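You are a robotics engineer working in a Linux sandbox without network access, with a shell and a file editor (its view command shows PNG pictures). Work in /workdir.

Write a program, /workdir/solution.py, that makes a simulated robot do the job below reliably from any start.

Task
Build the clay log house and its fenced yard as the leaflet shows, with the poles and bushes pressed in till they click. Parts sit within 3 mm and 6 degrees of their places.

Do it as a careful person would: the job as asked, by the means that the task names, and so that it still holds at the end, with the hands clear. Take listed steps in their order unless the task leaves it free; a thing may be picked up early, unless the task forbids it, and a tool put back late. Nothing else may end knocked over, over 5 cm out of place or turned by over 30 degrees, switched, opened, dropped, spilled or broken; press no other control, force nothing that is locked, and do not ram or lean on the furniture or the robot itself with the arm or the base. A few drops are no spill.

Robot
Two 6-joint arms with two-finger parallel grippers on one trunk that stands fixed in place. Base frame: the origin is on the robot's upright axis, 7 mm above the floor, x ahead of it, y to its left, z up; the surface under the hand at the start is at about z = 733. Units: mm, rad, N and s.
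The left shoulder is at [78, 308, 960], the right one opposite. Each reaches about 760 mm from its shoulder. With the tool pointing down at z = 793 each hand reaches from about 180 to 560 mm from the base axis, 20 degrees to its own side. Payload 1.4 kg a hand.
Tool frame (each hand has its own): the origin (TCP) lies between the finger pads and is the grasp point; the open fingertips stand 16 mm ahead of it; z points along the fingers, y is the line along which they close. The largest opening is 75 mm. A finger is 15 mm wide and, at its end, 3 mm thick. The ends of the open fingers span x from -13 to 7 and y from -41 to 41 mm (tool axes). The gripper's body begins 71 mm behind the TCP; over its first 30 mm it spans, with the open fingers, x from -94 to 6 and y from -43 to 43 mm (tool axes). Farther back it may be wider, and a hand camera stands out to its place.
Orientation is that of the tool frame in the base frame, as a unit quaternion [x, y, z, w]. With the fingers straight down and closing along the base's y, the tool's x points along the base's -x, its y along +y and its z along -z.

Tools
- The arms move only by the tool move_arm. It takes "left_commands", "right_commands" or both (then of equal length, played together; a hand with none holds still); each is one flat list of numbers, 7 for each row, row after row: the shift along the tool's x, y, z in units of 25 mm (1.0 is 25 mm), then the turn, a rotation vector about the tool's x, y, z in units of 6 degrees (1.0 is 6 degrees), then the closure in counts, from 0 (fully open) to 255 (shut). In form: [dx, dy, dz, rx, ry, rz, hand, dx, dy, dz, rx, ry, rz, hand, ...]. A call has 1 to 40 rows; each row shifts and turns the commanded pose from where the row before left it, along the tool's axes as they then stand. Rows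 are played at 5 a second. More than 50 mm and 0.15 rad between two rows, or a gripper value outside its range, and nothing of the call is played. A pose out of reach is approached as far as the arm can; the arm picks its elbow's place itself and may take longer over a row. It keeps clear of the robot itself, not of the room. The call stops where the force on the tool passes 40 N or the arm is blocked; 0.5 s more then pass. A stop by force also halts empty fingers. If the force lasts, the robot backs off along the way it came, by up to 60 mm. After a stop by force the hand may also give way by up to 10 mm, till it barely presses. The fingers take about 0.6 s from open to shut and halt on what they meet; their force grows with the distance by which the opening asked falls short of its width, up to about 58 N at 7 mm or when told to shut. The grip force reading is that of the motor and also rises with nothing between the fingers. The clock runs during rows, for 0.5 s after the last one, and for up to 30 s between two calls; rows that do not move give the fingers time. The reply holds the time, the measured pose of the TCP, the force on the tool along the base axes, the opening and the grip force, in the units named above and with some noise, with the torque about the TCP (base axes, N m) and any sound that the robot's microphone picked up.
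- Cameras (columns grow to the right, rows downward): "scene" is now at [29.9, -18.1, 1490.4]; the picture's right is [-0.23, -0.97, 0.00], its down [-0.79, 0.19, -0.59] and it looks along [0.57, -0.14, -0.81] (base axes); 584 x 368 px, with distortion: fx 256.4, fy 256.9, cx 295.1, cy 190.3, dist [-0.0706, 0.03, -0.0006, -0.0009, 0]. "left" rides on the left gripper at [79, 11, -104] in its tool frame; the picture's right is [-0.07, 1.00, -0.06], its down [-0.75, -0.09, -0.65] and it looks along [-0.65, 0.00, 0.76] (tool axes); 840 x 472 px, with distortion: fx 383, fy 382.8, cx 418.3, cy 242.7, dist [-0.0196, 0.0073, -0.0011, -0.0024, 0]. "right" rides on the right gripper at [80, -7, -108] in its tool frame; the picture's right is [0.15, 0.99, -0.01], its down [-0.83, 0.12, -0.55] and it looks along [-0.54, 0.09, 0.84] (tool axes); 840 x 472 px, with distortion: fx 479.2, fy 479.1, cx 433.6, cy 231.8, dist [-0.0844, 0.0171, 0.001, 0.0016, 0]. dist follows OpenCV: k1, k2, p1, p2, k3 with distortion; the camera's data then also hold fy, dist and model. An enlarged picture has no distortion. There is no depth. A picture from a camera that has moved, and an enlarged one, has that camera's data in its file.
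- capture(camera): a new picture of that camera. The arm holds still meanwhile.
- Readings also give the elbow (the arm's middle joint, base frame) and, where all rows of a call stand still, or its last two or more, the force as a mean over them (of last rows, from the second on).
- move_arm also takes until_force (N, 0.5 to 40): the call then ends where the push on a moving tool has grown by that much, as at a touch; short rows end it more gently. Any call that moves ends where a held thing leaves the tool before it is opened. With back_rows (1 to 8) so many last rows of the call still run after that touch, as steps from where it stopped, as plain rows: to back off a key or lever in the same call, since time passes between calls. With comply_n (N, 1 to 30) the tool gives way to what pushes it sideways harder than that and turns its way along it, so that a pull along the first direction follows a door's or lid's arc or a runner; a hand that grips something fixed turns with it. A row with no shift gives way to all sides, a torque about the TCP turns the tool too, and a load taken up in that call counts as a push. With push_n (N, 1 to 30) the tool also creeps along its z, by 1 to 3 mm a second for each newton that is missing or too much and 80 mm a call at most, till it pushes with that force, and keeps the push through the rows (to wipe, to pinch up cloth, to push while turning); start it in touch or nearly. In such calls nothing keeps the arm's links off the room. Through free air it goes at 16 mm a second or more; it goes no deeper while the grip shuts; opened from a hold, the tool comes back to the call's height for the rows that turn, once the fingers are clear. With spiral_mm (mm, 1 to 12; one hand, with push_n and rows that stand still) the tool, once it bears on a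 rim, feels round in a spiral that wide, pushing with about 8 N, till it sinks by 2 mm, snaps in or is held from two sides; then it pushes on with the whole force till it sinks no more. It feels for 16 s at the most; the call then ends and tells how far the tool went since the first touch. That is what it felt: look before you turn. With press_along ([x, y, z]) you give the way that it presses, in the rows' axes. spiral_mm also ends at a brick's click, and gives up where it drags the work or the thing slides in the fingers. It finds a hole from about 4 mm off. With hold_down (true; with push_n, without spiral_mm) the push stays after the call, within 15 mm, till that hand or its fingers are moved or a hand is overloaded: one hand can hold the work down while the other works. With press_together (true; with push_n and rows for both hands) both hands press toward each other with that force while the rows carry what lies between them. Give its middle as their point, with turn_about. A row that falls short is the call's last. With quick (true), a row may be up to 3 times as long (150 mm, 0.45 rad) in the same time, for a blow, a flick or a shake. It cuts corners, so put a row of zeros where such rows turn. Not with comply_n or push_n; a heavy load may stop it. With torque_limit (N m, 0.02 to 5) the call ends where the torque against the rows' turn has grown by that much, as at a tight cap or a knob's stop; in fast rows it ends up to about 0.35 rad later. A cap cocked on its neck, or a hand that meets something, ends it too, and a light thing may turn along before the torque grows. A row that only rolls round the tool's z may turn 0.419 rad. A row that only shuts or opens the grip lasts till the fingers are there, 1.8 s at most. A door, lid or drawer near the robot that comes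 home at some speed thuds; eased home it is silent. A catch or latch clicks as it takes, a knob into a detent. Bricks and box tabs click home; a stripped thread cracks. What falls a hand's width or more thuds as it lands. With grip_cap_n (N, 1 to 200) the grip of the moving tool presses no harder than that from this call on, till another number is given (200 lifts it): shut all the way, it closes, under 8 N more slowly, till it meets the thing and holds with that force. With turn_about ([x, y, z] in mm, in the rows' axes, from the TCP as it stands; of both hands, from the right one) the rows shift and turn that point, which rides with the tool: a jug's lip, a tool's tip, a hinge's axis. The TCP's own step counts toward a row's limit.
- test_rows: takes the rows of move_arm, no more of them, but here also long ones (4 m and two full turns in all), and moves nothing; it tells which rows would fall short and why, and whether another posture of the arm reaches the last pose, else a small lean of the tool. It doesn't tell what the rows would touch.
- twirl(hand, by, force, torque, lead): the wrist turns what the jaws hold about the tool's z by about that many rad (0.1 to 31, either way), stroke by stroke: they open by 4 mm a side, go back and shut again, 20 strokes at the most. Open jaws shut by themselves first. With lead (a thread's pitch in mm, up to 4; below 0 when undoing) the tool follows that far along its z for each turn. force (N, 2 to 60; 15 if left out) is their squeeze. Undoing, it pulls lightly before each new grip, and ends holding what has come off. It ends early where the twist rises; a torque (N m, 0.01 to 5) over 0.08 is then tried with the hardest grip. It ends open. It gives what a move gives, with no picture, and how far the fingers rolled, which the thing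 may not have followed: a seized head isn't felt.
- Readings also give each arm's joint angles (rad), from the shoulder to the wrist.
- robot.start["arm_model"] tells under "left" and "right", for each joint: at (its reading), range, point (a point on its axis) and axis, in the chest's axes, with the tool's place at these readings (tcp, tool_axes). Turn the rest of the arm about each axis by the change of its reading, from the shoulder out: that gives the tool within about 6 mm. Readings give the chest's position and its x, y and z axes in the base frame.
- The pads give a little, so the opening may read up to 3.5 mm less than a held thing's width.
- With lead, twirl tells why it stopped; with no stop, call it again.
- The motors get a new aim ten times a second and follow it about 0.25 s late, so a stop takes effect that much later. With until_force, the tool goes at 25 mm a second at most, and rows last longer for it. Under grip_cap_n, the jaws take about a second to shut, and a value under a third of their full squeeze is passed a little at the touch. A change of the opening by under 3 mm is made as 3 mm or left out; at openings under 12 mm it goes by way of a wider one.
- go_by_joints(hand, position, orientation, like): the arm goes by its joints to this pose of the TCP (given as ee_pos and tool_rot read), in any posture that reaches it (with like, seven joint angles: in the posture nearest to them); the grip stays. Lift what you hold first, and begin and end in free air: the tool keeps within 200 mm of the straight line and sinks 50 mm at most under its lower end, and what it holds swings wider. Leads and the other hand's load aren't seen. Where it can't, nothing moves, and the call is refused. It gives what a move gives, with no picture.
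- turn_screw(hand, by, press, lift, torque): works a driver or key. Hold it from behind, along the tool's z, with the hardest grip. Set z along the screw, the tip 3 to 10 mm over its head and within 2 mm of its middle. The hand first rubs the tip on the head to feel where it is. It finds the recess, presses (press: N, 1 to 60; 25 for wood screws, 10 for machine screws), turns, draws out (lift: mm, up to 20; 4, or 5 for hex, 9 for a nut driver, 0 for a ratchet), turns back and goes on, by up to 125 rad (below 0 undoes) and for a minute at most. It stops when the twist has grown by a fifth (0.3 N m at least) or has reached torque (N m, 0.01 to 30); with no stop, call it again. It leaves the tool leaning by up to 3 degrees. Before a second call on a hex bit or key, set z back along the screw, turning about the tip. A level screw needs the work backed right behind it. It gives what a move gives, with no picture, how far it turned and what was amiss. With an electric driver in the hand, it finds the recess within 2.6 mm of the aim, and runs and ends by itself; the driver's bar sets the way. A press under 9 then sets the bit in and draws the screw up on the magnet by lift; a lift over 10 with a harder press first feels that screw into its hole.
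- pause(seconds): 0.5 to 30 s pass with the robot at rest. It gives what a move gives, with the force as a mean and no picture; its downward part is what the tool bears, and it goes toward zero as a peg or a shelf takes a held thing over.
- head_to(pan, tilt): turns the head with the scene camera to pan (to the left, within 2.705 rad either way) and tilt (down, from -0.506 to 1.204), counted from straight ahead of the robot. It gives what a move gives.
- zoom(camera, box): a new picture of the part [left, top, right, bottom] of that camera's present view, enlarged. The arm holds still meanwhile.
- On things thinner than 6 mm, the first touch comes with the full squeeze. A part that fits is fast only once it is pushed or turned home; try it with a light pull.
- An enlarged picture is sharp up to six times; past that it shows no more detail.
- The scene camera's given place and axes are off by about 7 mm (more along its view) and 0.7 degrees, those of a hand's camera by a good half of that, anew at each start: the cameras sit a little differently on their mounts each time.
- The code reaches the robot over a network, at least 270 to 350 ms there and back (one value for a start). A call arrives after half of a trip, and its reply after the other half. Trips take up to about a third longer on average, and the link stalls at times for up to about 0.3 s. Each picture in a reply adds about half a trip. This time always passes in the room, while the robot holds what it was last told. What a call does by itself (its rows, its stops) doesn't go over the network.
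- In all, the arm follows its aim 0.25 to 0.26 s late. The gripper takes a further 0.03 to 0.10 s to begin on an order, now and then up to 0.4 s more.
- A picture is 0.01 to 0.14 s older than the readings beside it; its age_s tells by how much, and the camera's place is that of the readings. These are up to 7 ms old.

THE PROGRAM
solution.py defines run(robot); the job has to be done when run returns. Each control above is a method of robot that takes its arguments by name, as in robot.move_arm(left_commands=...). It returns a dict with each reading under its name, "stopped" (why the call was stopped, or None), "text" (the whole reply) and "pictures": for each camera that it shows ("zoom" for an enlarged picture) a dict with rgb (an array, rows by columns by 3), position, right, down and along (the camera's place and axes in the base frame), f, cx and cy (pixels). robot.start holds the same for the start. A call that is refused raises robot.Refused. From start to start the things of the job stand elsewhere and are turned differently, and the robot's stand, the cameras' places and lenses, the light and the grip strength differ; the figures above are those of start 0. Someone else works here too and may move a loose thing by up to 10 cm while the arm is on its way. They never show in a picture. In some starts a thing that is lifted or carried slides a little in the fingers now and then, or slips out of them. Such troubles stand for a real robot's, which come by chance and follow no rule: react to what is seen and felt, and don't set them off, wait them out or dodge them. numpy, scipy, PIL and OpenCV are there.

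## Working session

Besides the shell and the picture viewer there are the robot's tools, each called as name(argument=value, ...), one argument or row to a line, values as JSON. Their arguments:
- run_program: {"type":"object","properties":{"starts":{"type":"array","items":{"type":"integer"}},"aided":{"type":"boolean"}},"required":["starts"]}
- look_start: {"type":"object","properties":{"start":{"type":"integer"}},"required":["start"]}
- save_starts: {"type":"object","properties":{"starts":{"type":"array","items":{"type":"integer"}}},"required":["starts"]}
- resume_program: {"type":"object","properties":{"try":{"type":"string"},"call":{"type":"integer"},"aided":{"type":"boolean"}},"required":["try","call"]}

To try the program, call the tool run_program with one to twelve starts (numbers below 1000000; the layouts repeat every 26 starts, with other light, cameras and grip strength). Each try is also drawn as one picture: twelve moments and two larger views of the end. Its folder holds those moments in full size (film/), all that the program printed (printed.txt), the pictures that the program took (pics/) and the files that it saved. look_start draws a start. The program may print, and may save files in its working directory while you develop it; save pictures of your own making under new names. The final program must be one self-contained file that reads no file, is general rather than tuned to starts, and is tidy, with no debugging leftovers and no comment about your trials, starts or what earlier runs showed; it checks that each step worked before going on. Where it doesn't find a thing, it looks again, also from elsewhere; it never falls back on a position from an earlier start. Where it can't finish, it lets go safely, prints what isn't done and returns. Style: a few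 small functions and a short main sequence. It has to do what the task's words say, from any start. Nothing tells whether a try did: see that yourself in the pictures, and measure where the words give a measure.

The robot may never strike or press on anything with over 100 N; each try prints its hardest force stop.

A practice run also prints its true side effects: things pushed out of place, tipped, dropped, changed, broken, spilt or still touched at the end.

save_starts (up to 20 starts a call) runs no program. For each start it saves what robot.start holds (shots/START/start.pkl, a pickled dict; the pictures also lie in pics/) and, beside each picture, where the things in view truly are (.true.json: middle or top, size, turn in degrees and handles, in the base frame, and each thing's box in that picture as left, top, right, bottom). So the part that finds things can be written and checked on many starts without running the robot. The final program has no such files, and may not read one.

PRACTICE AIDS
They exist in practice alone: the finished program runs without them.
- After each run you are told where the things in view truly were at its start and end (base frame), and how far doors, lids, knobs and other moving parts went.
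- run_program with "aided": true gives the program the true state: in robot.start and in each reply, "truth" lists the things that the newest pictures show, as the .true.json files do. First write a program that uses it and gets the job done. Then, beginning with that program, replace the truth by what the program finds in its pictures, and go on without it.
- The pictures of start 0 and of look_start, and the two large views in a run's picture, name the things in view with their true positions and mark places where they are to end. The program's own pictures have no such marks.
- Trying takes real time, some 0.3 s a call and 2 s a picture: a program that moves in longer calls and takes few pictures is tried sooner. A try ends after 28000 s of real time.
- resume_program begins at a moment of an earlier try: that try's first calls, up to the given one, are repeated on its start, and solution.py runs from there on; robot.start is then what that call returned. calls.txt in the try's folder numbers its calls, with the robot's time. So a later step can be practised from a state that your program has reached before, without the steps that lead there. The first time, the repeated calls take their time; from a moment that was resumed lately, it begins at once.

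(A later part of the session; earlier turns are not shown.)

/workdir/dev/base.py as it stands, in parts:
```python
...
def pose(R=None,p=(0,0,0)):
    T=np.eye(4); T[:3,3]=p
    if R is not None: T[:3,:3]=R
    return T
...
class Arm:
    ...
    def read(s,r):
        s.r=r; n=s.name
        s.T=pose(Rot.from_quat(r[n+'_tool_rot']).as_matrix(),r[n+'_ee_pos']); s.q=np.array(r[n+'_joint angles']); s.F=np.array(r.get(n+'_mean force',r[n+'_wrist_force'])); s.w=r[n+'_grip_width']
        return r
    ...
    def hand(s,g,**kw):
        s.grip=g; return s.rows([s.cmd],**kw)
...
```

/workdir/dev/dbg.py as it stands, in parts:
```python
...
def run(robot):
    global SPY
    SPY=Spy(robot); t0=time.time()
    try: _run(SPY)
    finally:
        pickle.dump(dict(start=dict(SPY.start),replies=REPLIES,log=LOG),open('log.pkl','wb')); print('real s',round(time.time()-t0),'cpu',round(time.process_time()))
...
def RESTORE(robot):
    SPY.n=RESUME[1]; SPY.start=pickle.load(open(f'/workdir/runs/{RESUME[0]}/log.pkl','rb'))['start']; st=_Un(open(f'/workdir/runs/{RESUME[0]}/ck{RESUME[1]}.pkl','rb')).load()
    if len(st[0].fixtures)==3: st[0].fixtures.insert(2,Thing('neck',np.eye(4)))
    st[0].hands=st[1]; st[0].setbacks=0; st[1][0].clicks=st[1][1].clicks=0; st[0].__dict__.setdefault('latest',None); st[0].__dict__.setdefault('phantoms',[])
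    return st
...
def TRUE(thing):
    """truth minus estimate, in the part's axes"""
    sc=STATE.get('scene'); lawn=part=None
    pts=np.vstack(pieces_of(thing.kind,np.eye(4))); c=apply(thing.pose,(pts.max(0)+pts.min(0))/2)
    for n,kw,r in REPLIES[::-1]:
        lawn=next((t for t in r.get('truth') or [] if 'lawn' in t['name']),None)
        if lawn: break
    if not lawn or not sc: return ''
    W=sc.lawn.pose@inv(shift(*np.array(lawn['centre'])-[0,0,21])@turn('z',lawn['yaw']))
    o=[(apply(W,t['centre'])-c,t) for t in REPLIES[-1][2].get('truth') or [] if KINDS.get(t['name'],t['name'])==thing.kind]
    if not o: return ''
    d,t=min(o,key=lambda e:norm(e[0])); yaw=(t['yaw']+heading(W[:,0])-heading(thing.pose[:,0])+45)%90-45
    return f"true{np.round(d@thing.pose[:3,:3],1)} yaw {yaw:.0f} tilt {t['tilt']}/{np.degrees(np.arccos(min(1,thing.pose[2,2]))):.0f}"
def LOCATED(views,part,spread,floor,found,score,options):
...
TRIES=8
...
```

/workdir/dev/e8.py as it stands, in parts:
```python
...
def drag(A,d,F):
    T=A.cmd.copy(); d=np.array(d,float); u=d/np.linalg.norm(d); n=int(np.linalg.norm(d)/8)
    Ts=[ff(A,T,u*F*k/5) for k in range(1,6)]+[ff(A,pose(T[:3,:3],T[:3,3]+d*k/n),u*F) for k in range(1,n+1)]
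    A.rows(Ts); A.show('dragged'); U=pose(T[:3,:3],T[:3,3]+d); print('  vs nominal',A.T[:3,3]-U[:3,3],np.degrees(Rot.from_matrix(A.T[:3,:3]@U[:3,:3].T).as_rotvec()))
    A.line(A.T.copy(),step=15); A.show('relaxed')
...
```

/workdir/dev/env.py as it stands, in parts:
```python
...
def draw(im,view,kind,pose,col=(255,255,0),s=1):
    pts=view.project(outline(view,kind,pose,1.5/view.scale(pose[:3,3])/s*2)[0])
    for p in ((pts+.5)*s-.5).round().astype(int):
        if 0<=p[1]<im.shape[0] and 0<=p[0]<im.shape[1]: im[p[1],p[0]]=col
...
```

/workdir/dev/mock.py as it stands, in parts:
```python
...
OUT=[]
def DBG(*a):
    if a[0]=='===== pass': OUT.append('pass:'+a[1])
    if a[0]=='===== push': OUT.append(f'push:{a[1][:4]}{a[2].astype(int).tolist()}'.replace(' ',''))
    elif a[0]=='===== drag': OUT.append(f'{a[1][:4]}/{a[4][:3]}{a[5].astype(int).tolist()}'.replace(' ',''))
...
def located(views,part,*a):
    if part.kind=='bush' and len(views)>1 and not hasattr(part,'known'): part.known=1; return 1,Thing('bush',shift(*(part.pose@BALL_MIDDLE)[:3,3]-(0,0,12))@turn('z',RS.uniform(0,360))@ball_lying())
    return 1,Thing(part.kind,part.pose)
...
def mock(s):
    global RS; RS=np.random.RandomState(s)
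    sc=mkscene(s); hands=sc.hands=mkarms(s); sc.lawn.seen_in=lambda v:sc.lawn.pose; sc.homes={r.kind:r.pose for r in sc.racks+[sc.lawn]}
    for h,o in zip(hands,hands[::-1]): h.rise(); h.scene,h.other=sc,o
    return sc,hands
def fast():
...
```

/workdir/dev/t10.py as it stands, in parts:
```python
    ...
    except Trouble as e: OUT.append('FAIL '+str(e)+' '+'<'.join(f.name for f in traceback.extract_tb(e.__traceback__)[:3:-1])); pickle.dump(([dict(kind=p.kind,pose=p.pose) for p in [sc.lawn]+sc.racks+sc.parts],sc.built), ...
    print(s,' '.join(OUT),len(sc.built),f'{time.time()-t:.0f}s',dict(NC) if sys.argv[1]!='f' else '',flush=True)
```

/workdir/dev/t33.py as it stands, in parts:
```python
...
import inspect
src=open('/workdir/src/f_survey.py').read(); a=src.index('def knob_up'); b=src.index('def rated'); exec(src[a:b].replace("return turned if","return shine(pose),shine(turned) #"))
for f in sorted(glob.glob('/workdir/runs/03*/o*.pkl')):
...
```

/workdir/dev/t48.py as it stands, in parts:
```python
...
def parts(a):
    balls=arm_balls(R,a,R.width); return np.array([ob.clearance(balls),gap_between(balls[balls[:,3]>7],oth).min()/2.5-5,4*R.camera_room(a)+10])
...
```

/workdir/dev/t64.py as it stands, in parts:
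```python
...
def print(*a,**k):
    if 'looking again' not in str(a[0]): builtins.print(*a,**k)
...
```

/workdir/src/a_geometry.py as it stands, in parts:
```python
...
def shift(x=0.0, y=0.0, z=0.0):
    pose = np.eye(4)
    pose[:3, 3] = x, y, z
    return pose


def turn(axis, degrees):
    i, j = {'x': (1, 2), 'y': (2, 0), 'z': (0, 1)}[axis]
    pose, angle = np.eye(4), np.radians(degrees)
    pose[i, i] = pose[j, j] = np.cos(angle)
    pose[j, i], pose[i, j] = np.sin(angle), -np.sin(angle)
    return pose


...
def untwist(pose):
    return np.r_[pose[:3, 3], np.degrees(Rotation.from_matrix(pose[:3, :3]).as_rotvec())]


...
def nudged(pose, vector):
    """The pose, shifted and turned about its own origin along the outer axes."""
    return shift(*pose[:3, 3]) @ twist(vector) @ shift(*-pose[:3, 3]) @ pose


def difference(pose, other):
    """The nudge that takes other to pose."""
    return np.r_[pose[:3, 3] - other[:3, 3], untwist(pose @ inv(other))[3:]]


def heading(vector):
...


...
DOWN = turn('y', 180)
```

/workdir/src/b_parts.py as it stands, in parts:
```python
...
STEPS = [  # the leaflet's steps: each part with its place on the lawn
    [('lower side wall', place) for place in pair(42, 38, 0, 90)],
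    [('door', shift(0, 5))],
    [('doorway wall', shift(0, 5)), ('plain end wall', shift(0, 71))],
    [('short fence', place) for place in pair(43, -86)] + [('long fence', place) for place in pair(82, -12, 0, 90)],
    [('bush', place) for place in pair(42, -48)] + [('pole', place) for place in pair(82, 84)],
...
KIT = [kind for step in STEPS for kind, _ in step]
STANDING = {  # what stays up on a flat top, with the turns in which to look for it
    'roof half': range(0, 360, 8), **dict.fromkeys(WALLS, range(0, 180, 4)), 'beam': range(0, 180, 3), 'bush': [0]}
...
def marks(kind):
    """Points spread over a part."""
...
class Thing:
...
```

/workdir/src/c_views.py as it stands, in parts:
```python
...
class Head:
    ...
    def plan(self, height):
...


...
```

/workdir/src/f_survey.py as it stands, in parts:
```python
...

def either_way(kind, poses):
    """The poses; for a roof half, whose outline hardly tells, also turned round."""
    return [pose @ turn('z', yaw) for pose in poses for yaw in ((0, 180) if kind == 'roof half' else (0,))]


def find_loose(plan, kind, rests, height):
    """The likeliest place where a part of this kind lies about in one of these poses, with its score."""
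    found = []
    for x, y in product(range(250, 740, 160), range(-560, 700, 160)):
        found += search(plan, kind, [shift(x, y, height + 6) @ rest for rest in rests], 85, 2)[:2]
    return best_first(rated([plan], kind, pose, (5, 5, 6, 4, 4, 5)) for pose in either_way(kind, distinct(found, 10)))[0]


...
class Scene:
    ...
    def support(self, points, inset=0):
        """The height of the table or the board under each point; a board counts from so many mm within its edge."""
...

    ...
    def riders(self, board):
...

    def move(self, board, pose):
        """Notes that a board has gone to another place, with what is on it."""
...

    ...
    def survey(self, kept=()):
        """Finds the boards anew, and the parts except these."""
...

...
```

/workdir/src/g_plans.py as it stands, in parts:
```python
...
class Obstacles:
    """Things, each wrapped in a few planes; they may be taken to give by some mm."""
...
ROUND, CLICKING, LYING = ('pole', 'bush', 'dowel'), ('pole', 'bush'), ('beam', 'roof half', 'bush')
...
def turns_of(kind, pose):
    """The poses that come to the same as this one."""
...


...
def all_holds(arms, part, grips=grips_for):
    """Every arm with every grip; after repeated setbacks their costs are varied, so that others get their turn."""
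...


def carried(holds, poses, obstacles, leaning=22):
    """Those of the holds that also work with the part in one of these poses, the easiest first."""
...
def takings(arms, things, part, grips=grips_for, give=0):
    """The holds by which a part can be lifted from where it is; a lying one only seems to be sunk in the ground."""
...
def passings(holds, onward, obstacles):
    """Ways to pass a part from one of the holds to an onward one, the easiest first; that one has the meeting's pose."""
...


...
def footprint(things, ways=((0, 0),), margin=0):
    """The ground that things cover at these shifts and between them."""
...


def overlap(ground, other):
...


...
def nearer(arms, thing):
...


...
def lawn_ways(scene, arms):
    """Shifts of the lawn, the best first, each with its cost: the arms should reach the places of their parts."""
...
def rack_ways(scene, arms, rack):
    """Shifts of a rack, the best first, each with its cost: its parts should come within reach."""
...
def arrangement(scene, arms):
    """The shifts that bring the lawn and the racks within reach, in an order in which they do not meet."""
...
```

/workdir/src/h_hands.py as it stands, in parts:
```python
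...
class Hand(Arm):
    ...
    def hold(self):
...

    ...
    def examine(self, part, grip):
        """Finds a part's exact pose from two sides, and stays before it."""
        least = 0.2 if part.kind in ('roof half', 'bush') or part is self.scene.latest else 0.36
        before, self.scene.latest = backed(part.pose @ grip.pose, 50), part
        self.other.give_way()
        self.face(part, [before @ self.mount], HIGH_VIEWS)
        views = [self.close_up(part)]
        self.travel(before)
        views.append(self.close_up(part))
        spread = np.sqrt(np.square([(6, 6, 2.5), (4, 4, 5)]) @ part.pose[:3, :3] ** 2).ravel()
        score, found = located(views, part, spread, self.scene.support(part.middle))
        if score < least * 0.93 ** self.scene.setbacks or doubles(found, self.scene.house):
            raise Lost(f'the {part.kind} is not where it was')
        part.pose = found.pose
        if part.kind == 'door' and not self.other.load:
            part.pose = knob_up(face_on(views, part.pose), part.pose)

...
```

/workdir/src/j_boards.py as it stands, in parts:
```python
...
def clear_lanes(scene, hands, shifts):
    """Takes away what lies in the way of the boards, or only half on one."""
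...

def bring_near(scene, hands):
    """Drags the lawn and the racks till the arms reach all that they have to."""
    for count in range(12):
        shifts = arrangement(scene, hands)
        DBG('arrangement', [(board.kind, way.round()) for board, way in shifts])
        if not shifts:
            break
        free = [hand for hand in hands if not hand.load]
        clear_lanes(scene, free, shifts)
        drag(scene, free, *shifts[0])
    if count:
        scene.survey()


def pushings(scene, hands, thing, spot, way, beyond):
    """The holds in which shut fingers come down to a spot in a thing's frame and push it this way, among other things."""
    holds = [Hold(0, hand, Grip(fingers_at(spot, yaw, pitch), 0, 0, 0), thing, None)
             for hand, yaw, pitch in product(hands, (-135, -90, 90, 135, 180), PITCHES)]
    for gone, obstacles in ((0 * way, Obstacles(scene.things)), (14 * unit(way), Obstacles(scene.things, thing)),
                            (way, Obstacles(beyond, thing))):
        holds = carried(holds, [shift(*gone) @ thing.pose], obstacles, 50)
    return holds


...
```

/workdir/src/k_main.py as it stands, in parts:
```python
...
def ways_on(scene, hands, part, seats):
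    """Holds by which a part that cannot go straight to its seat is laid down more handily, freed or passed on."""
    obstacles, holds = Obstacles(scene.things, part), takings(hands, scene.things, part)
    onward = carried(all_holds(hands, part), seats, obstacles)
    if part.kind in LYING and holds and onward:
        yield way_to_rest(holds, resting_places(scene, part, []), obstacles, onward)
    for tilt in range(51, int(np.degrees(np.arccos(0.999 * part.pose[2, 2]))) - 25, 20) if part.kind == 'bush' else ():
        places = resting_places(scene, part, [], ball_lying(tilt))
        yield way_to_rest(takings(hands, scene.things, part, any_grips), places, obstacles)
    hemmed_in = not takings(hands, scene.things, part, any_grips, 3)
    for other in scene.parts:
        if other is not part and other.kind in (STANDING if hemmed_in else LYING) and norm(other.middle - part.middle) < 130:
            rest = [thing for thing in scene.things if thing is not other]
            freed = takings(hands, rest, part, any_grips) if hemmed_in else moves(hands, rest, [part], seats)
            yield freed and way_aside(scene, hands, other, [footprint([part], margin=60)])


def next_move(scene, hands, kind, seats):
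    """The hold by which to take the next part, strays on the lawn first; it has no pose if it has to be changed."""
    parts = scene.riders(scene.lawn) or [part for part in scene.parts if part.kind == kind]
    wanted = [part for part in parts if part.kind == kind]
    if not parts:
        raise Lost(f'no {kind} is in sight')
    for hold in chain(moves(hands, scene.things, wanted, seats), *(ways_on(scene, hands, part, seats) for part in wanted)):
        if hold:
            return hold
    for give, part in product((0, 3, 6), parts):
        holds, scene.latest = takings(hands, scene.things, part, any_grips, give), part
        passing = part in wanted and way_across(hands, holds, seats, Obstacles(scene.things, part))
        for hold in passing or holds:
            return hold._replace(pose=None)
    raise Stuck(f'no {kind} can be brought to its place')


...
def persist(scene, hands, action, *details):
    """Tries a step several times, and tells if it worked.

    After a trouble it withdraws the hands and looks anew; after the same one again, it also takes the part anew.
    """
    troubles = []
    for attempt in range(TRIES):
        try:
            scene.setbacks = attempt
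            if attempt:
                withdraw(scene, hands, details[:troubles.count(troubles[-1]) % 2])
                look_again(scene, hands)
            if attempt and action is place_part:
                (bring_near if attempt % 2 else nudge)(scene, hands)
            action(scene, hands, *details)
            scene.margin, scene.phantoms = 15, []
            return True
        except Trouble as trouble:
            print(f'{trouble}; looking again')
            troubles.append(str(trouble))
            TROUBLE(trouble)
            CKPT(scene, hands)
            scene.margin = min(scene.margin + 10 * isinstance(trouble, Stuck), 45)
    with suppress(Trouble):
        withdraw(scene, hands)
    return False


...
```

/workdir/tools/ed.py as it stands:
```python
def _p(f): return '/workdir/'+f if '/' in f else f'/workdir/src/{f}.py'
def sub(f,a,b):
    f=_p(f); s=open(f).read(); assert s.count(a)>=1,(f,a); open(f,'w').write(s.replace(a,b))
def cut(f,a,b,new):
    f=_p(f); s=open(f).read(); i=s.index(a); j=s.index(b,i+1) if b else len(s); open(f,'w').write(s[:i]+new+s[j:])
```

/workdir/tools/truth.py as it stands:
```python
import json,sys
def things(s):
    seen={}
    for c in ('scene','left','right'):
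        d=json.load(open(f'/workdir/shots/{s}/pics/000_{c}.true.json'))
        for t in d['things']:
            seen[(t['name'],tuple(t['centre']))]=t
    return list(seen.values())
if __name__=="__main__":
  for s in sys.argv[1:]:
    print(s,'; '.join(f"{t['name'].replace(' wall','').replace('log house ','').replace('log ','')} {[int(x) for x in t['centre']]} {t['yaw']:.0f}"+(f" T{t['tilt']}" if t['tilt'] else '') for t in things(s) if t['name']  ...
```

View /workdir/v/a.png

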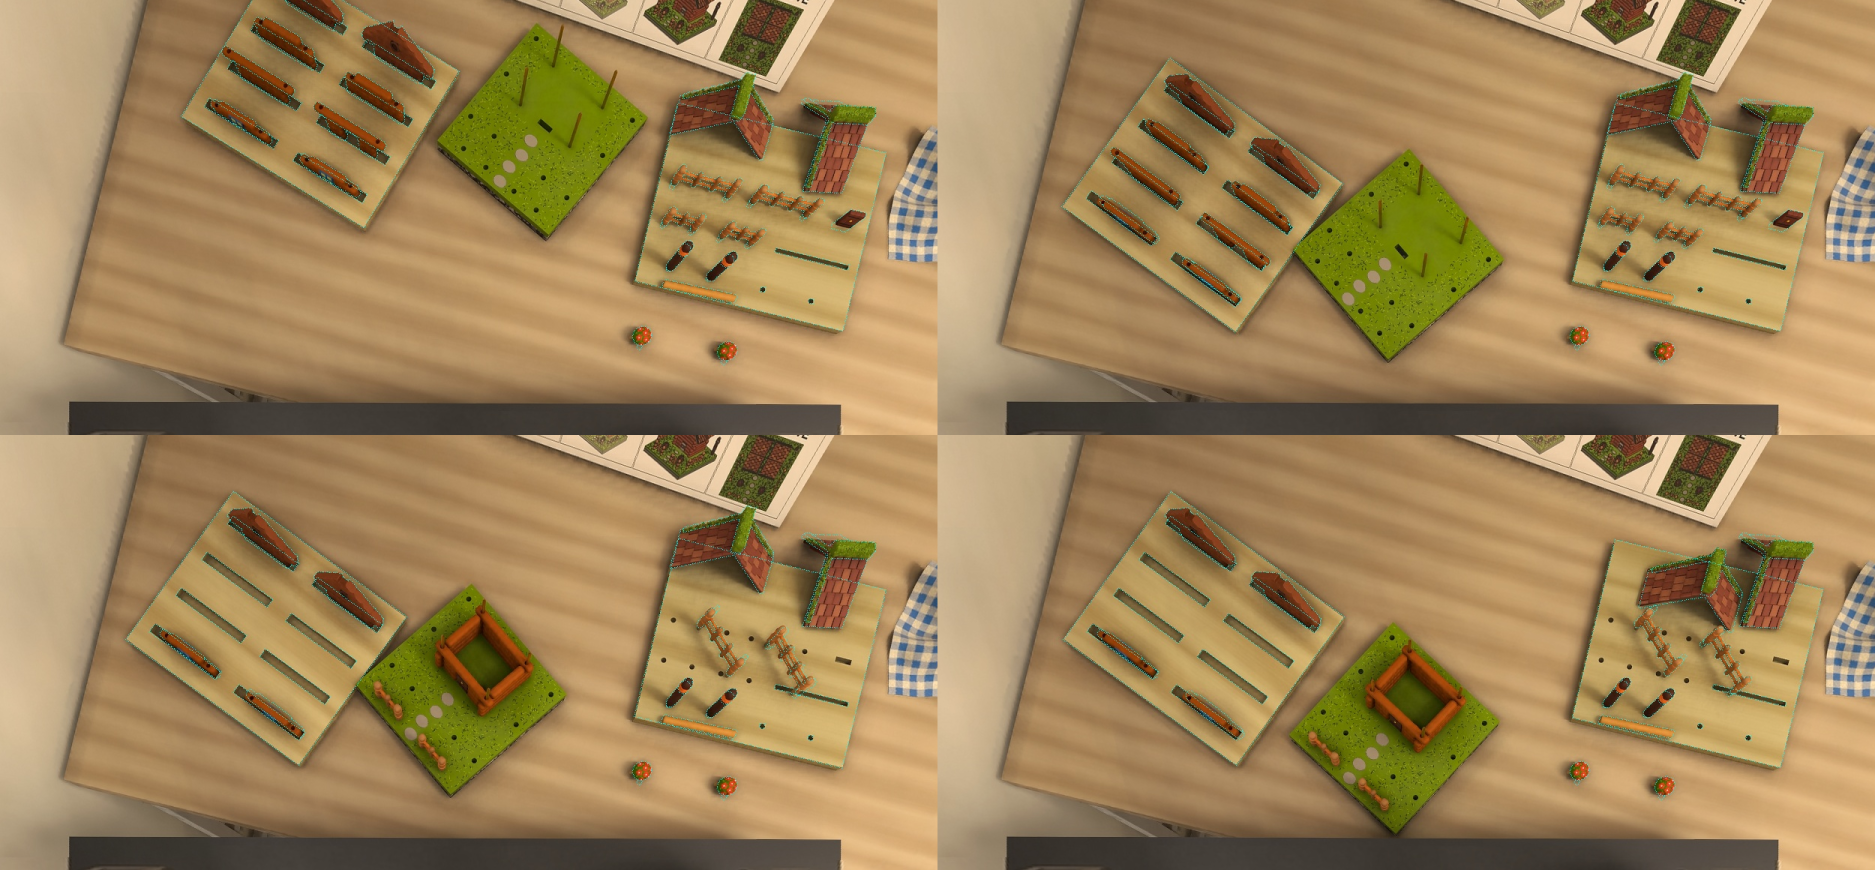

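```bash
cd /workdir && cat > dev/t67.py <<'E'
# can each upright part be passed to the other hand?
exec(open('/workdir/dev/mock.py').read())
fast()
for s in map(int,sys.argv[1:]):
    sc,hands=mock(s); persist(sc,hands,bring_near); res=[]
    for kind,place in chain(*STEPS):
        seats=turns_of(kind,sc.lawn.pose@place); part=[p for p in sc.parts if p.kind==kind][0]; own=nearer(hands,part); ob=Obstacles(sc.things,part)
        holds=takings([own],sc.things,part,any_grips); onward=carried(all_holds([own.other],part),seats,ob); t=time.time()
        if kind!='bush': res.append(f"{kind[:9]}:{len(holds)}/{len(onward)}:{'ok' if any(passings(holds,onward,ob)) else 'NO'}")
        sc.parts.remove(part); sc.built.append((kind,place))
    print(s,*res,flush=True)
E
export OMP_NUM_THREADS=1 OPENBLAS_NUM_THREADS=1; (python3 dev/t67.py 13 0 12 > /tmp/a.txt 2>&1 & python3 dev/t67.py 7 11 16 > /tmp/b.txt 2>&1; wait); cat /tmp/a.txt /tmp/b.txt
```

```text
13 lower sid:66/58:NO lower sid:58/58:ok door:20/6:NO doorway w:60/22:NO plain end:58/38:ok short fen:40/18:NO short fen:39/10:NO long fenc:54/28:NO long fenc:58/8:NO pole:166/120:NO pole:184/96:NO window wa:76/58:ok window wa:42/58:ok gable:92/42:NO gable:84/42:ok beam:128/36:ok roof half:108/40:ok roof half:88/14:ok
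0 lower sid:94/44:ok lower sid:42/38:ok door:7/6:NO doorway w:32/22:NO plain end:110/30:NO short fen:24/12:NO short fen:36/18:NO long fenc:37/20:NO long fenc:33/20:NO pole:38/84:NO pole:32/120:NO window wa:80/40:ok window wa:80/38:NO gable:126/54:NO gable:126/60:ok beam:12/38:ok roof half:132/36:ok roof half:160/16:ok
12 lower sid:98/50:ok lower sid:58/54:ok door:8/6:NO doorway w:40/22:NO plain end:104/30:NO short fen:33/14:NO short fen:38/8:NO long fenc:18/32:NO long fenc:31/34:NO pole:132/84:NO pole:163/72:NO window wa:94/48:ok window wa:66/52:ok gable:136/46:ok gable:90/32:NO beam:142/40:ok roof half:22/26:ok roof half:24/16:NO
7 lower sid:58/38:ok lower sid:98/46:ok door:18/6:NO doorway w:64/22:NO plain end:68/34:ok short fen:35/16:NO short fen:38/14:NO long fenc:47/30:NO long fenc:33/12:NO pole:156/120:ok pole:164/36:NO window wa:54/36:ok window wa:80/44:NO gable:60/42:ok gable:96/36:NO beam:96/34:ok roof half:184/29:ok roof half:42/13:NO
11 lower sid:80/38:ok lower sid:94/40:ok door:20/6:NO doorway w:50/20:NO plain end:92/34:NO short fen:38/10:NO short fen:35/12:NO long fenc:48/18:NO long fenc:54/32:ok pole:144/120:NO pole:140/96:NO window wa:80/36:ok window wa:56/40:ok gable:94/58:NO gable:56/60:ok beam:102/60:ok roof half:162/45:ok roof half:134/23:ok
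16 lower sid:80/46:ok lower sid:82/40:ok door:12/6:NO doorway w:62/24:NO plain end:96/34:NO short fen:26/14:NO short fen:32/16:NO long fenc:58/12:NO long fenc:54/26:NO pole:38/36:NO pole:44/120:NO window wa:86/46:ok window wa:86/40:ok gable:116/46:ok gable:140/40:ok beam:56/36:ok roof half:162/27:ok roof half:160/13:ok
```

```bash
cd /workdir && sed -n 26,50p runs/049_start65/dbg.txt | cut -c1-150; cat > dev/t68.py <<'E'
exec(open('/workdir/dev/mock.py').read())
sc,hands=mock(13); print(untwist(sc.lawn.pose))
sc.move(sc.racks[0],shift(-140,40)@sc.racks[0].pose)
for x in (370,380,390):
    sc.move(sc.lawn,shift(x,-2,750)@turn('z',-133))
    print(x,[(round(c,1),np.round(w)) for c,w in lawn_ways(sc,hands)[:4]],[c for c,w in lawn_ways(sc,hands) if not any(w)],[(b.kind,w) for b,w in arrangement(sc,hands)])
E
python3 dev/t68.py
```

```text
[64 67s] ===== drag lawn [-206.1  109.8] right dowel [-92.8  49.5]
[66 101s]  lawn right [ 0.7 -0.4  0.6 -0.1 -0.2 -0.2]
[72 109s] gripped [ 0.7 -0.3 -2.5 -0.1  0.  -0.2] 3.6
[78 119s] hauled [-92.8  49.5] [-96.6  55.   -2.9   0.6   1.1   0.9] [10.5, 0.0, 1.3]
[84 126s] arrangement [('wall rack', array([-150,   40])), ('lawn', array([-106.,   72.]))]
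[84 126s] ===== drag wall rack [-150   40] left doorway wall [-150.   40.]
[88 133s] located #1 doorway wall 0.79 [-0.3  2.3 -1.4 -0.4 -0.4 -0.1] 0.80 0.80 0.80 0.80 true[-0.2 -0.6  1.5] yaw 1 tilt 0/0
[94 141s] gripped [-0.9 -0.1 -2.4 -0.1  0.2 -0.1] 10.0
[102 154s] hauled [-150.   40.] [-151.8   41.5   -0.9    0.4    1.    -1. ] [2.4, -0.1, 1.2]
[108 161s]  rack 0.5160857 [ 6.4  0.3  0.   0.   0.  -3. ]
[108 161s] arrangement [('lawn', array([-106.,   72.]))]
[108 161s] ===== drag lawn [-106.    72.1] right dowel [-91.4  62.2]
[110 165s]  lawn right [-1.1  0.1 -0.5 -0.1  0.1  0.1]
[113 170s] gripped [-0.7 -0.4 -1.7 -0.1  0.2  0. ] 3.6
[119 180s] hauled [-91.4  62.2] [-103.3   66.2   -1.5    0.6    2.6    0.9] [4.1, -7.8, 0.7]
[125 188s] arrangement []
[139 188s]  loose roof half False 0.53 [ 557.3 -358.2  772.8]
[139 188s]  loose roof half False 0.38 [ 522.4 -479.2  786.6]
[139 188s]  seated doorway wall 0.77 1.34
[139 188s]  seated plain end wall 0.76 0.91
[139 188s]  seated lower side wall 0.71 1.03
[139 188s]  seated lower side wall 0.71 2.13
[139 188s]  seated gable 0.62 0.6
[139 188s]  seated door 0.62 0.06
[139 188s]  seated gable 0.61 0.21
[ 542.2  -121.3   756.34   -0.     -0.   -130.77]
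370 [(np.float64(32.7), array([-30.,  -8.])), (np.float64(37.0), array([-30.,   2.])), (np.float64(39.2), array([-20.,  -8.])), (np.float64(40.1), array([-30., -18.]))] [np.float64(46.45402550800408)] []
380 [(np.float64(33.1), array([-40.,  -8.])), (np.float64(37.5), array([-40.,   2.])), (np.float64(39.7), array([-30.,  -8.])), (np.float64(40.5), array([-40., -18.]))] [np.float64(53.42515254322634)] []
390 [(np.float64(33.6), array([-50.,  -8.])), (np.float64(38.0), array([-50.,   2.])), (np.float64(40.1), array([-40.,  -8.])), (np.float64(41.0), array([-50., -18.]))] [np.float64(60.46672343708397)] []
```

```bash
cd /workdir && cat >> dev/t68.py <<'E'
sc.move(sc.lawn,shift(380,-2,750)@turn('z',-133))
print(cv2.intersectConvexConvex(footprint([sc.lawn]),footprint([sc.racks[0]]))[0])
for r in sc.racks: print([(round(c,1),np.round(w)) for c,w in rack_ways(sc,hands,r)[:6]])
for dy in (0,10,10,10):
    sc.move(sc.racks[0],shift(0,dy)@sc.racks[0].pose); print(cv2.intersectConvexConvex(footprint([sc.lawn]),footprint([sc.racks[0]]))[0],[(b.kind,w) for b,w in arrangement(sc,hands)])
E
python3 dev/t68.py | tail -7
```

```text
3031.105712890625
[(np.float64(0.0), array([0, 0])), (np.float64(9.0), array([-20,   0])), (np.float64(9.0), array([ 0, 20])), (np.float64(9.1), array([-20, -10])), (np.float64(9.1), array([-20,  10])), (np.float64(9.1), array([-10,  20]))]
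[(np.float64(0.0), array([0, 0])), (np.float64(9.0), array([-20,   0])), (np.float64(9.0), array([  0, -20])), (np.float64(9.0), array([ 0, 20])), (np.float64(9.1), array([-20, -10])), (np.float64(9.1), array([-20,  10]))]
3031.105712890625 []
1741.03076171875 []
788.7825317382812 [('lawn', array([-30.,  -8.]))]
208.65469360351562 [('lawn', array([-40.,  -8.]))]
```

```bash
cd /workdir && python3 - <<'E'
exec(open('tools/ed.py').read())
cut('j_boards','def bring_near','def pushings','''def bring_near(scene, hands):
    """Drags the lawn and the racks till the arms reach all that they have to, and checks that by a look over the table."""
    for count in range(12):
        if count and not arrangement(scene, hands):
            scene.survey()
        if not (shifts := arrangement(scene, hands)):
            return
        DBG('arrangement', [(board.kind, way.round()) for board, way in shifts])
        free = [hand for hand in hands if not hand.load]
        clear_lanes(scene, free, shifts)
        drag(scene, free, *shifts[0])
    scene.survey()


''')
sub('k_main','''        for hold in passing or holds:
            return hold._replace(pose=None)
''','''        if passing or holds and (part not in wanted or part.pose[2, 2] < 0.9 or scene.setbacks > 5):
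            return (passing or holds)[0]._replace(pose=None)
''')
sub('k_main','''    if part.kind in LYING and holds and onward:''','''    if part.kind in (STANDING if scene.setbacks > 1 else LYING) and holds and onward:''')
cut('f_survey','def either_way','def find_loose','''def either_way(kind, poses):
    """The poses, and those with nearly the same outline: a roof half turned round, a lying fence or pole end for end."""
    if kind == 'roof half':
        return poses + [pose @ turn('z', 180) for pose in poses]
    reversal = shift(z=marks(kind)[:, 2].max()) @ DOWN
    return poses + [pose @ reversal for pose in poses if kind in ('short fence', 'long fence', 'pole') and pose[2, 2] < 0.7]


''')
sub('h_hands','''        score, found = located(views, part, spread, self.scene.support(part.middle))
        if score < least''','''        options = [located(views, Thing(part.kind, pose), spread, self.scene.support(part.middle))
                   for pose in ([part.pose] if self.other.load else either_way(part.kind, [part.pose]))]
        score, found = max(options, key=lambda option: option[0] + 0.04 * (option is options[0]))
        if score < least''')
E
cat > dev/t66.py <<'E'
# mock with sloppy drags and jittered layouts
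exec(open('/workdir/dev/mock.py').read())
fast(); TRIES=8
_sh=shove
def clash(sc,b): return any(overlap(footprint([b]),footprint([o])) for o in [sc.lawn]+sc.racks if o is not b)
def jitter(sc,b,xy,yaw):
    old=b.pose; riders=sc.riders(b); loose=[p for p in sc.parts if not any(p in sc.riders(r) for r in sc.racks)]
    for k in (1,.7,.4,0):
        new=nudged(old,np.r_[xy*k,0,0,0,yaw*k]); g=footprint([Thing(b.kind,new)])
        if not any(overlap(g,footprint([o])) for o in [sc.lawn]+sc.racks+loose if o is not b): break
    sc.move(b,new)
def shove(hand,board,way):
    _sh(hand,board,way); jitter(hand.scene,board,-way*RS.uniform(0,.2)+RS.normal(0,5,2),RS.normal(0,2+norm(way)/25))
import builtins
def print(*a,**k):
    if 'looking again' not in str(a[0]): builtins.print(*a,**k)
for s in map(int,sys.argv[1:]):
    t=time.time(); OUT.clear(); sc,hands=mock(s%20); RS=np.random.RandomState(s); RESTORE=lambda r:(sc,hands)
    for b in [sc.lawn]+sc.racks: jitter(sc,b,RS.normal(0,12,2),RS.normal(0,20 if b is sc.lawn else 6))
    sc.homes={r.kind:r.pose for r in sc.racks+[sc.lawn]}; yaw=heading(sc.lawn.pose[:,0])
    try: run(None)
    except Exception as e: OUT.append('FAIL '+repr(e)+' '+'<'.join(f.name for f in traceback.extract_tb(e.__traceback__)[:3:-1]))
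    print(s,f'yaw {yaw:.0f}',' '.join(OUT),len(sc.built),f'{time.time()-t:.0f}s',flush=True)
E
python3 -c "
exec(open('dev/env.py').read())
print({k:marks(k)[:,2].max().round(1) for k in set(KIT)})"
export OMP_NUM_THREADS=1 OPENBLAS_NUM_THREADS=1; (python3 dev/t66.py $(seq 20 39) > /tmp/a.txt 2>&1 & python3 dev/t66.py $(seq 40 59) > /tmp/b.txt 2>&1; wait); cat /tmp/a.txt /tmp/b.txt | grep "TROUBLE\|FAIL\|pass\|Not\|not" | cut -c1-400
```

```text
{'doorway wall': np.float64(35.3), 'plain end wall': np.float64(35.3), 'long fence': np.float64(28.4), 'pole': np.float64(60.0), 'short fence': np.float64(31.0), 'gable': np.float64(62.5), 'roof half': np.float64(62.3), 'window wall': np.float64(27.2), 'lower side wall': np.float64(35.0), 'beam': np.float64(10.0), 'door': np.float64(26.0), 'bush': np.float64(22.5)}
The racks are not back in their places.
24 yaw 168 lay:beam[255,225] lay:bush[291,-405] lay:bush[366,-420] wall/gab[-140,-70] wall/gab[0,-30] lawn/dow[-132,-84] lawn/dow[-56,-36] wall/gab[0,-20] lawn/dow[-16,-22] lay:roof[405,225] lay:bush[336,-435] lay:roof[495,480] push:wall[40,-23] lawn/sho[41,28] push:lawn[49,-13] push:lawn[43,-17] lawn/sho[14,47] push:wall[30,59] TROUBLE the lawn cannot be dragged push:wall[21,-12] push:wall[23,41]
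30 yaw -95 lay:roof[300,270] lawn/dow[-78,19] lawn/dow[-72,15] lay:roof[450,-585] lay:bush[270,-428] lay:bush[246,-315] wall/gab[-80,0] wall/gab[-20,0] lay:bush[250,-397] pass:left lay:roof[285,270] push:wall[82,-4] 20 58s
the beam cannot be laid aside
39 yaw -83 lawn/dow[-80,-22] lay:roof[525,-495] lay:bush[306,-225] yard/sho[-80,0] lawn/dow[-101,-43] yard/lon[-20,0] lay:bush[300,-216] pass:right pass:left push:yard[91,26] 20 23s
50 yaw -88 lay:roof[300,270] lawn/dow[-144,64] lay:roof[420,-570] lay:bush[246,-375] lay:bush[246,-300] wall/gab[-60,0] wall/gab[-20,0] lay:bush[274,-397] lay:bush[265,-397] pass:left lay:roof[285,315] push:wall[62,1] 20 67s
the roof half cannot be laid aside
the beam cannot be laid aside
59 yaw -72 lawn/dow[-55,-17] lawn/dow[-66,-29] lay:roof[510,-495] lay:bush[321,-210] yard/sho[-70,-10] pass:right pass:left push:yard[76,10] 20 19s
```

```bash
cd /workdir && grep -h "^24 \|^44 \|^23 \|^43 \|^31 \|^51 " /tmp/a.txt /tmp/b.txt; export OMP_NUM_THREADS=1 OPENBLAS_NUM_THREADS=1; (python3 dev/t66.py 64 84 104 124 63 83 103 123 > /tmp/c.txt 2>&1 & python3 dev/t66.py 71 91 111 131 60 80 62 82 > /tmp/d.txt 2>&1; wait); cat /tmp/c.txt /tmp/d.txt | sed -E 's/lay:[a-z]+\[[-0-9,]+\] //g' | cut -c1-600
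```

```text
23 yaw -103 lay:roof[450,-495] lay:bush[240,-158] lay:bush[274,217] yard/lon[-150,-90] yard/pol[0,-40] lawn/dow[-136,-86] yard/pol[0,-20] lawn/dow[-61,-43] wall/doo[-30,-20] lay:bush[270,-156] push:wall[39,17] push:lawn[59,148] push:yard[26,109] push:yard[70,-17] push:yard[6,44] push:yard[42,-6] 20 25s
24 yaw 168 lay:beam[255,225] lay:bush[291,-405] lay:bush[366,-420] wall/gab[-140,-70] wall/gab[0,-30] lawn/dow[-132,-84] lawn/dow[-56,-36] wall/gab[0,-20] lawn/dow[-16,-22] lay:roof[405,225] lay:bush[336,-435] lay:roof[495,480] push:wall[40,-23] lawn/sho[41,28] push:lawn[49,-13] push:lawn[43,-17] lawn/sho[14,47] push:wall[30,59] TROUBLE the lawn cannot be dragged push:wall[21,-12] push:wall[23,41] TROUBLE the lawn cannot be dragged TROUBLE the lawn cannot be dragged TROUBLE the lawn cannot be dragged TROUBLE the lawn cannot be dragged TROUBLE the lawn cannot be dragged TROUBLE the lawn cannot be dragged TROUBLE the lawn cannot be dragged 20 29s
31 yaw -64 lay:roof[465,-405] lay:bush[246,-300] lay:bush[247,295] yard/lon[-80,-120] lay:roof[240,-210] yard/sho[20,-100] lawn/dow[-131,-219] yard/pol[0,-30] lawn/dow[-14,-56] lay:roof[405,-255] push:yard[24,-3] lawn/pol[23,44] lawn/pol[22,44] push:yard[5,69] lawn/pol[22,44] push:lawn[10,109] push:yard[15,113] push:yard[5,30] 20 31s
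43 yaw -95 lay:roof[450,-495] lay:bush[240,-188] lay:bush[262,190] yard/lon[-150,-90] yard/pol[0,-50] lawn/dow[-174,-138] lay:bush[235,-217] lawn/pol[39,30] push:lawn[157,29] push:lawn[-18,94] push:yard[12,105] push:yard[81,-12] push:yard[12,36] 20 21s
44 yaw -161 lay:beam[270,255] lay:bush[291,-420] lay:bush[366,-435] wall/gab[-140,-80] lawn/dow[-168,-135] wall/low[-20,-30] lawn/dow[-2,-27] lay:beam[270,255] lay:roof[510,390] lawn/sho[37,33] lawn/sho[38,31] push:wall[2,52] push:wall[68,1] push:wall[0,35] push:wall[47,-2] push:wall[45,-1] push:wall[3,26] 20 21s
51 yaw -40 lay:roof[465,-420] lay:bush[246,255] lay:bush[276,315] yard/lon[-130,-110] yard/sho[0,-90] lawn/dow[-51,-98] lawn/dow[-53,-91] lawn/dow[-52,-80] push:yard[49,0] push:lawn[41,56] push:lawn[97,126] push:yard[-6,114] push:yard[-4,36] push:yard[38,3] push:yard[27,3] push:yard[29,4] push:lawn[32,39] push:yard[-5,36] 20 26s
64 yaw 151 wall/gab[-190,-60] lawn/dow[-170,-86] lawn/pol[44,22] push:lawn[27,-21] lawn/pol[39,30] lawn/pol[37,33] push:wall[-2,61] push:wall[159,8] push:wall[46,3] 20 21s
84 yaw -172 wall/gab[-130,-90] lawn/dow[-176,-114] lawn/dow[-24,-11] lawn/sho[43,25] lawn/sho[42,25] push:lawn[87,24] push:wall[5,67] push:wall[121,-21] 20 24s
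104 yaw 162 wall/gab[-160,-100] lawn/dow[-152,-113] lawn/dow[-30,-17] push:wall[50,-17] lawn/lon[41,28] lawn/pol[41,28] push:wall[24,62] push:wall[12,41] push:wall[72,-23] push:lawn[66,-16] lawn/sho[5,49] push:wall[7,40] 20 21s
124 yaw 148 wall/gab[-180,-60] lawn/dow[-161,-94] lawn/pol[43,25] push:lawn[17,-18] lawn/pol[35,34] push:wall[0,33] push:wall[159,1] push:wall[26,5] lawn/pol[34,36] push:wall[-11,41] 20 20s
63 yaw -87 yard/lon[-180,-110] lawn/dow[-156,-142] yard/doo[0,-20] lawn/dow[-3,-22] lawn/pol[34,36] lawn/pol[32,38] push:yard[-3,46] push:lawn[92,2] lawn/lon[0,49] push:yard[2,40] push:yard[155,-1] push:yard[45,8] 20 21s
83 yaw -65 yard/lon[-180,-110] lawn/dow[-63,-40] lawn/dow[-61,-36] lawn/dow[-65,-24] lawn/sho[43,24] push:lawn[143,70] push:yard[-14,74] push:yard[7,-25] push:lawn[30,22] push:yard[154,41] push:yard[52,10] 20 21s
103 yaw -80 yard/lon[-180,-110] lawn/dow[-166,-125] lawn/pol[39,30] push:lawn[107,40] push:yard[-5,34] push:yard[159,15] push:yard[24,-1] push:lawn[63,22] lawn/sho[-24,43] push:yard[-1,50] 20 22s
123 yaw -82 yard/lon[-180,-110] lawn/dow[-158,-151] lawn/dow[-26,3] push:lawn[-11,30] push:lawn[-10,23] push:yard[-3,47] push:yard[158,21] push:yard[68,9] push:yard[-4,46] 20 17s
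71 yaw -74 yard/sho[-130,-100] yard/sho[10,-70] lawn/dow[-64,-122] lawn/dow[-69,-101] lawn/pol[25,42] push:lawn[-26,108] push:yard[-29,142] push:yard[151,52] 20 22s
91 yaw -76 yard/sho[-70,-110] yard/sho[-40,-120] lawn/dow[-72,-124] lawn/dow[-61,-105] lawn/pol[25,42] push:lawn[105,44] push:lawn[47,29] push:yard[-9,69] lawn/sho[-19,45] push:yard[0,57] push:yard[80,-2] lawn/sho[-20,45] push:yard[0,37] push:yard[35,-3] lawn/sho[-23,44] push:yard[0,48] 20 34s
111 yaw -35 yard/lon[-130,-120] yard/doo[30,-90] lawn/dow[-36,-70] lawn/dow[-32,-61] lawn/dow[-55,-127] lawn/dow[-28,-13] push:lawn[56,149] push:yard[-61,122] push:yard[-7,32] push:lawn[26,48] push:yard[-7,48] push:yard[8,-28] push:yard[145,66] 20 25s
the bush cannot be laid aside
131 yaw -34 yard/sho[-80,-90] yard/lon[-20,-100] lawn/dow[-32,-51] lawn/dow[-32,-48] lawn/dow[-55,-92] lawn/dow[-31,-56] push:lawn[72,142] push:yard[-36,98] push:yard[63,21] push:yard[87,42] 20 34s
60 yaw -80 yard/lon[-50,70] lawn/dow[-111,101] lawn/dow[-29,9] push:yard[73,-15] push:yard[-2,-30] 20 30s
80 yaw -85 yard/lon[-30,90] lawn/dow[-164,90] lawn/dow[-15,17] push:yard[46,-7] push:lawn[-3,-68] push:yard[-5,-64] 20 24s
62 yaw -13 yard/sho[10,-50] lawn/dow[-195,-30] wall/low[-130,0] push:wall[136,17] push:yard[14,48] push:lawn[4,49] push:yard[-29,12] 20 18s
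82 yaw 10 yard/sho[0,-30] lawn/dow[-192,-25] wall/low[-120,0] push:wall[136,6] 20 18s
```

```bash
cd /workdir && cat > /tmp/e.py <<'E'
import sys; sys.argv=['x','24']
exec(open('/workdir/dev/t66.py').read())
for b in [sc.lawn]+sc.racks: print(b.kind,untwist(b.pose).round(),difference(sc.homes[b.kind],b.pose).round())
im=np.ascontiguousarray(sc.plan.rgb[...,::-1])
for b in [sc.lawn]+sc.racks:
    draw(im,sc.plan,b.kind,b.pose); draw(im,sc.plan,b.kind,sc.homes[b.kind],(255,0,255))
cv2.imwrite('/workdir/v/a.png',im)
E
python3 /tmp/e.py | tail -3
```

```text
lawn [518.  84. 755.   0.   0. 155.] [26. 76.  0.  0.  0. 13.]
wall rack [ 486. -193.  737.    0.    0.   56.] [31. 56.  0.  0.  0. 25.]
yard rack [496. 451. 737.   0.   0.  82.] [0. 0. 0. 0. 0. 0.]
```

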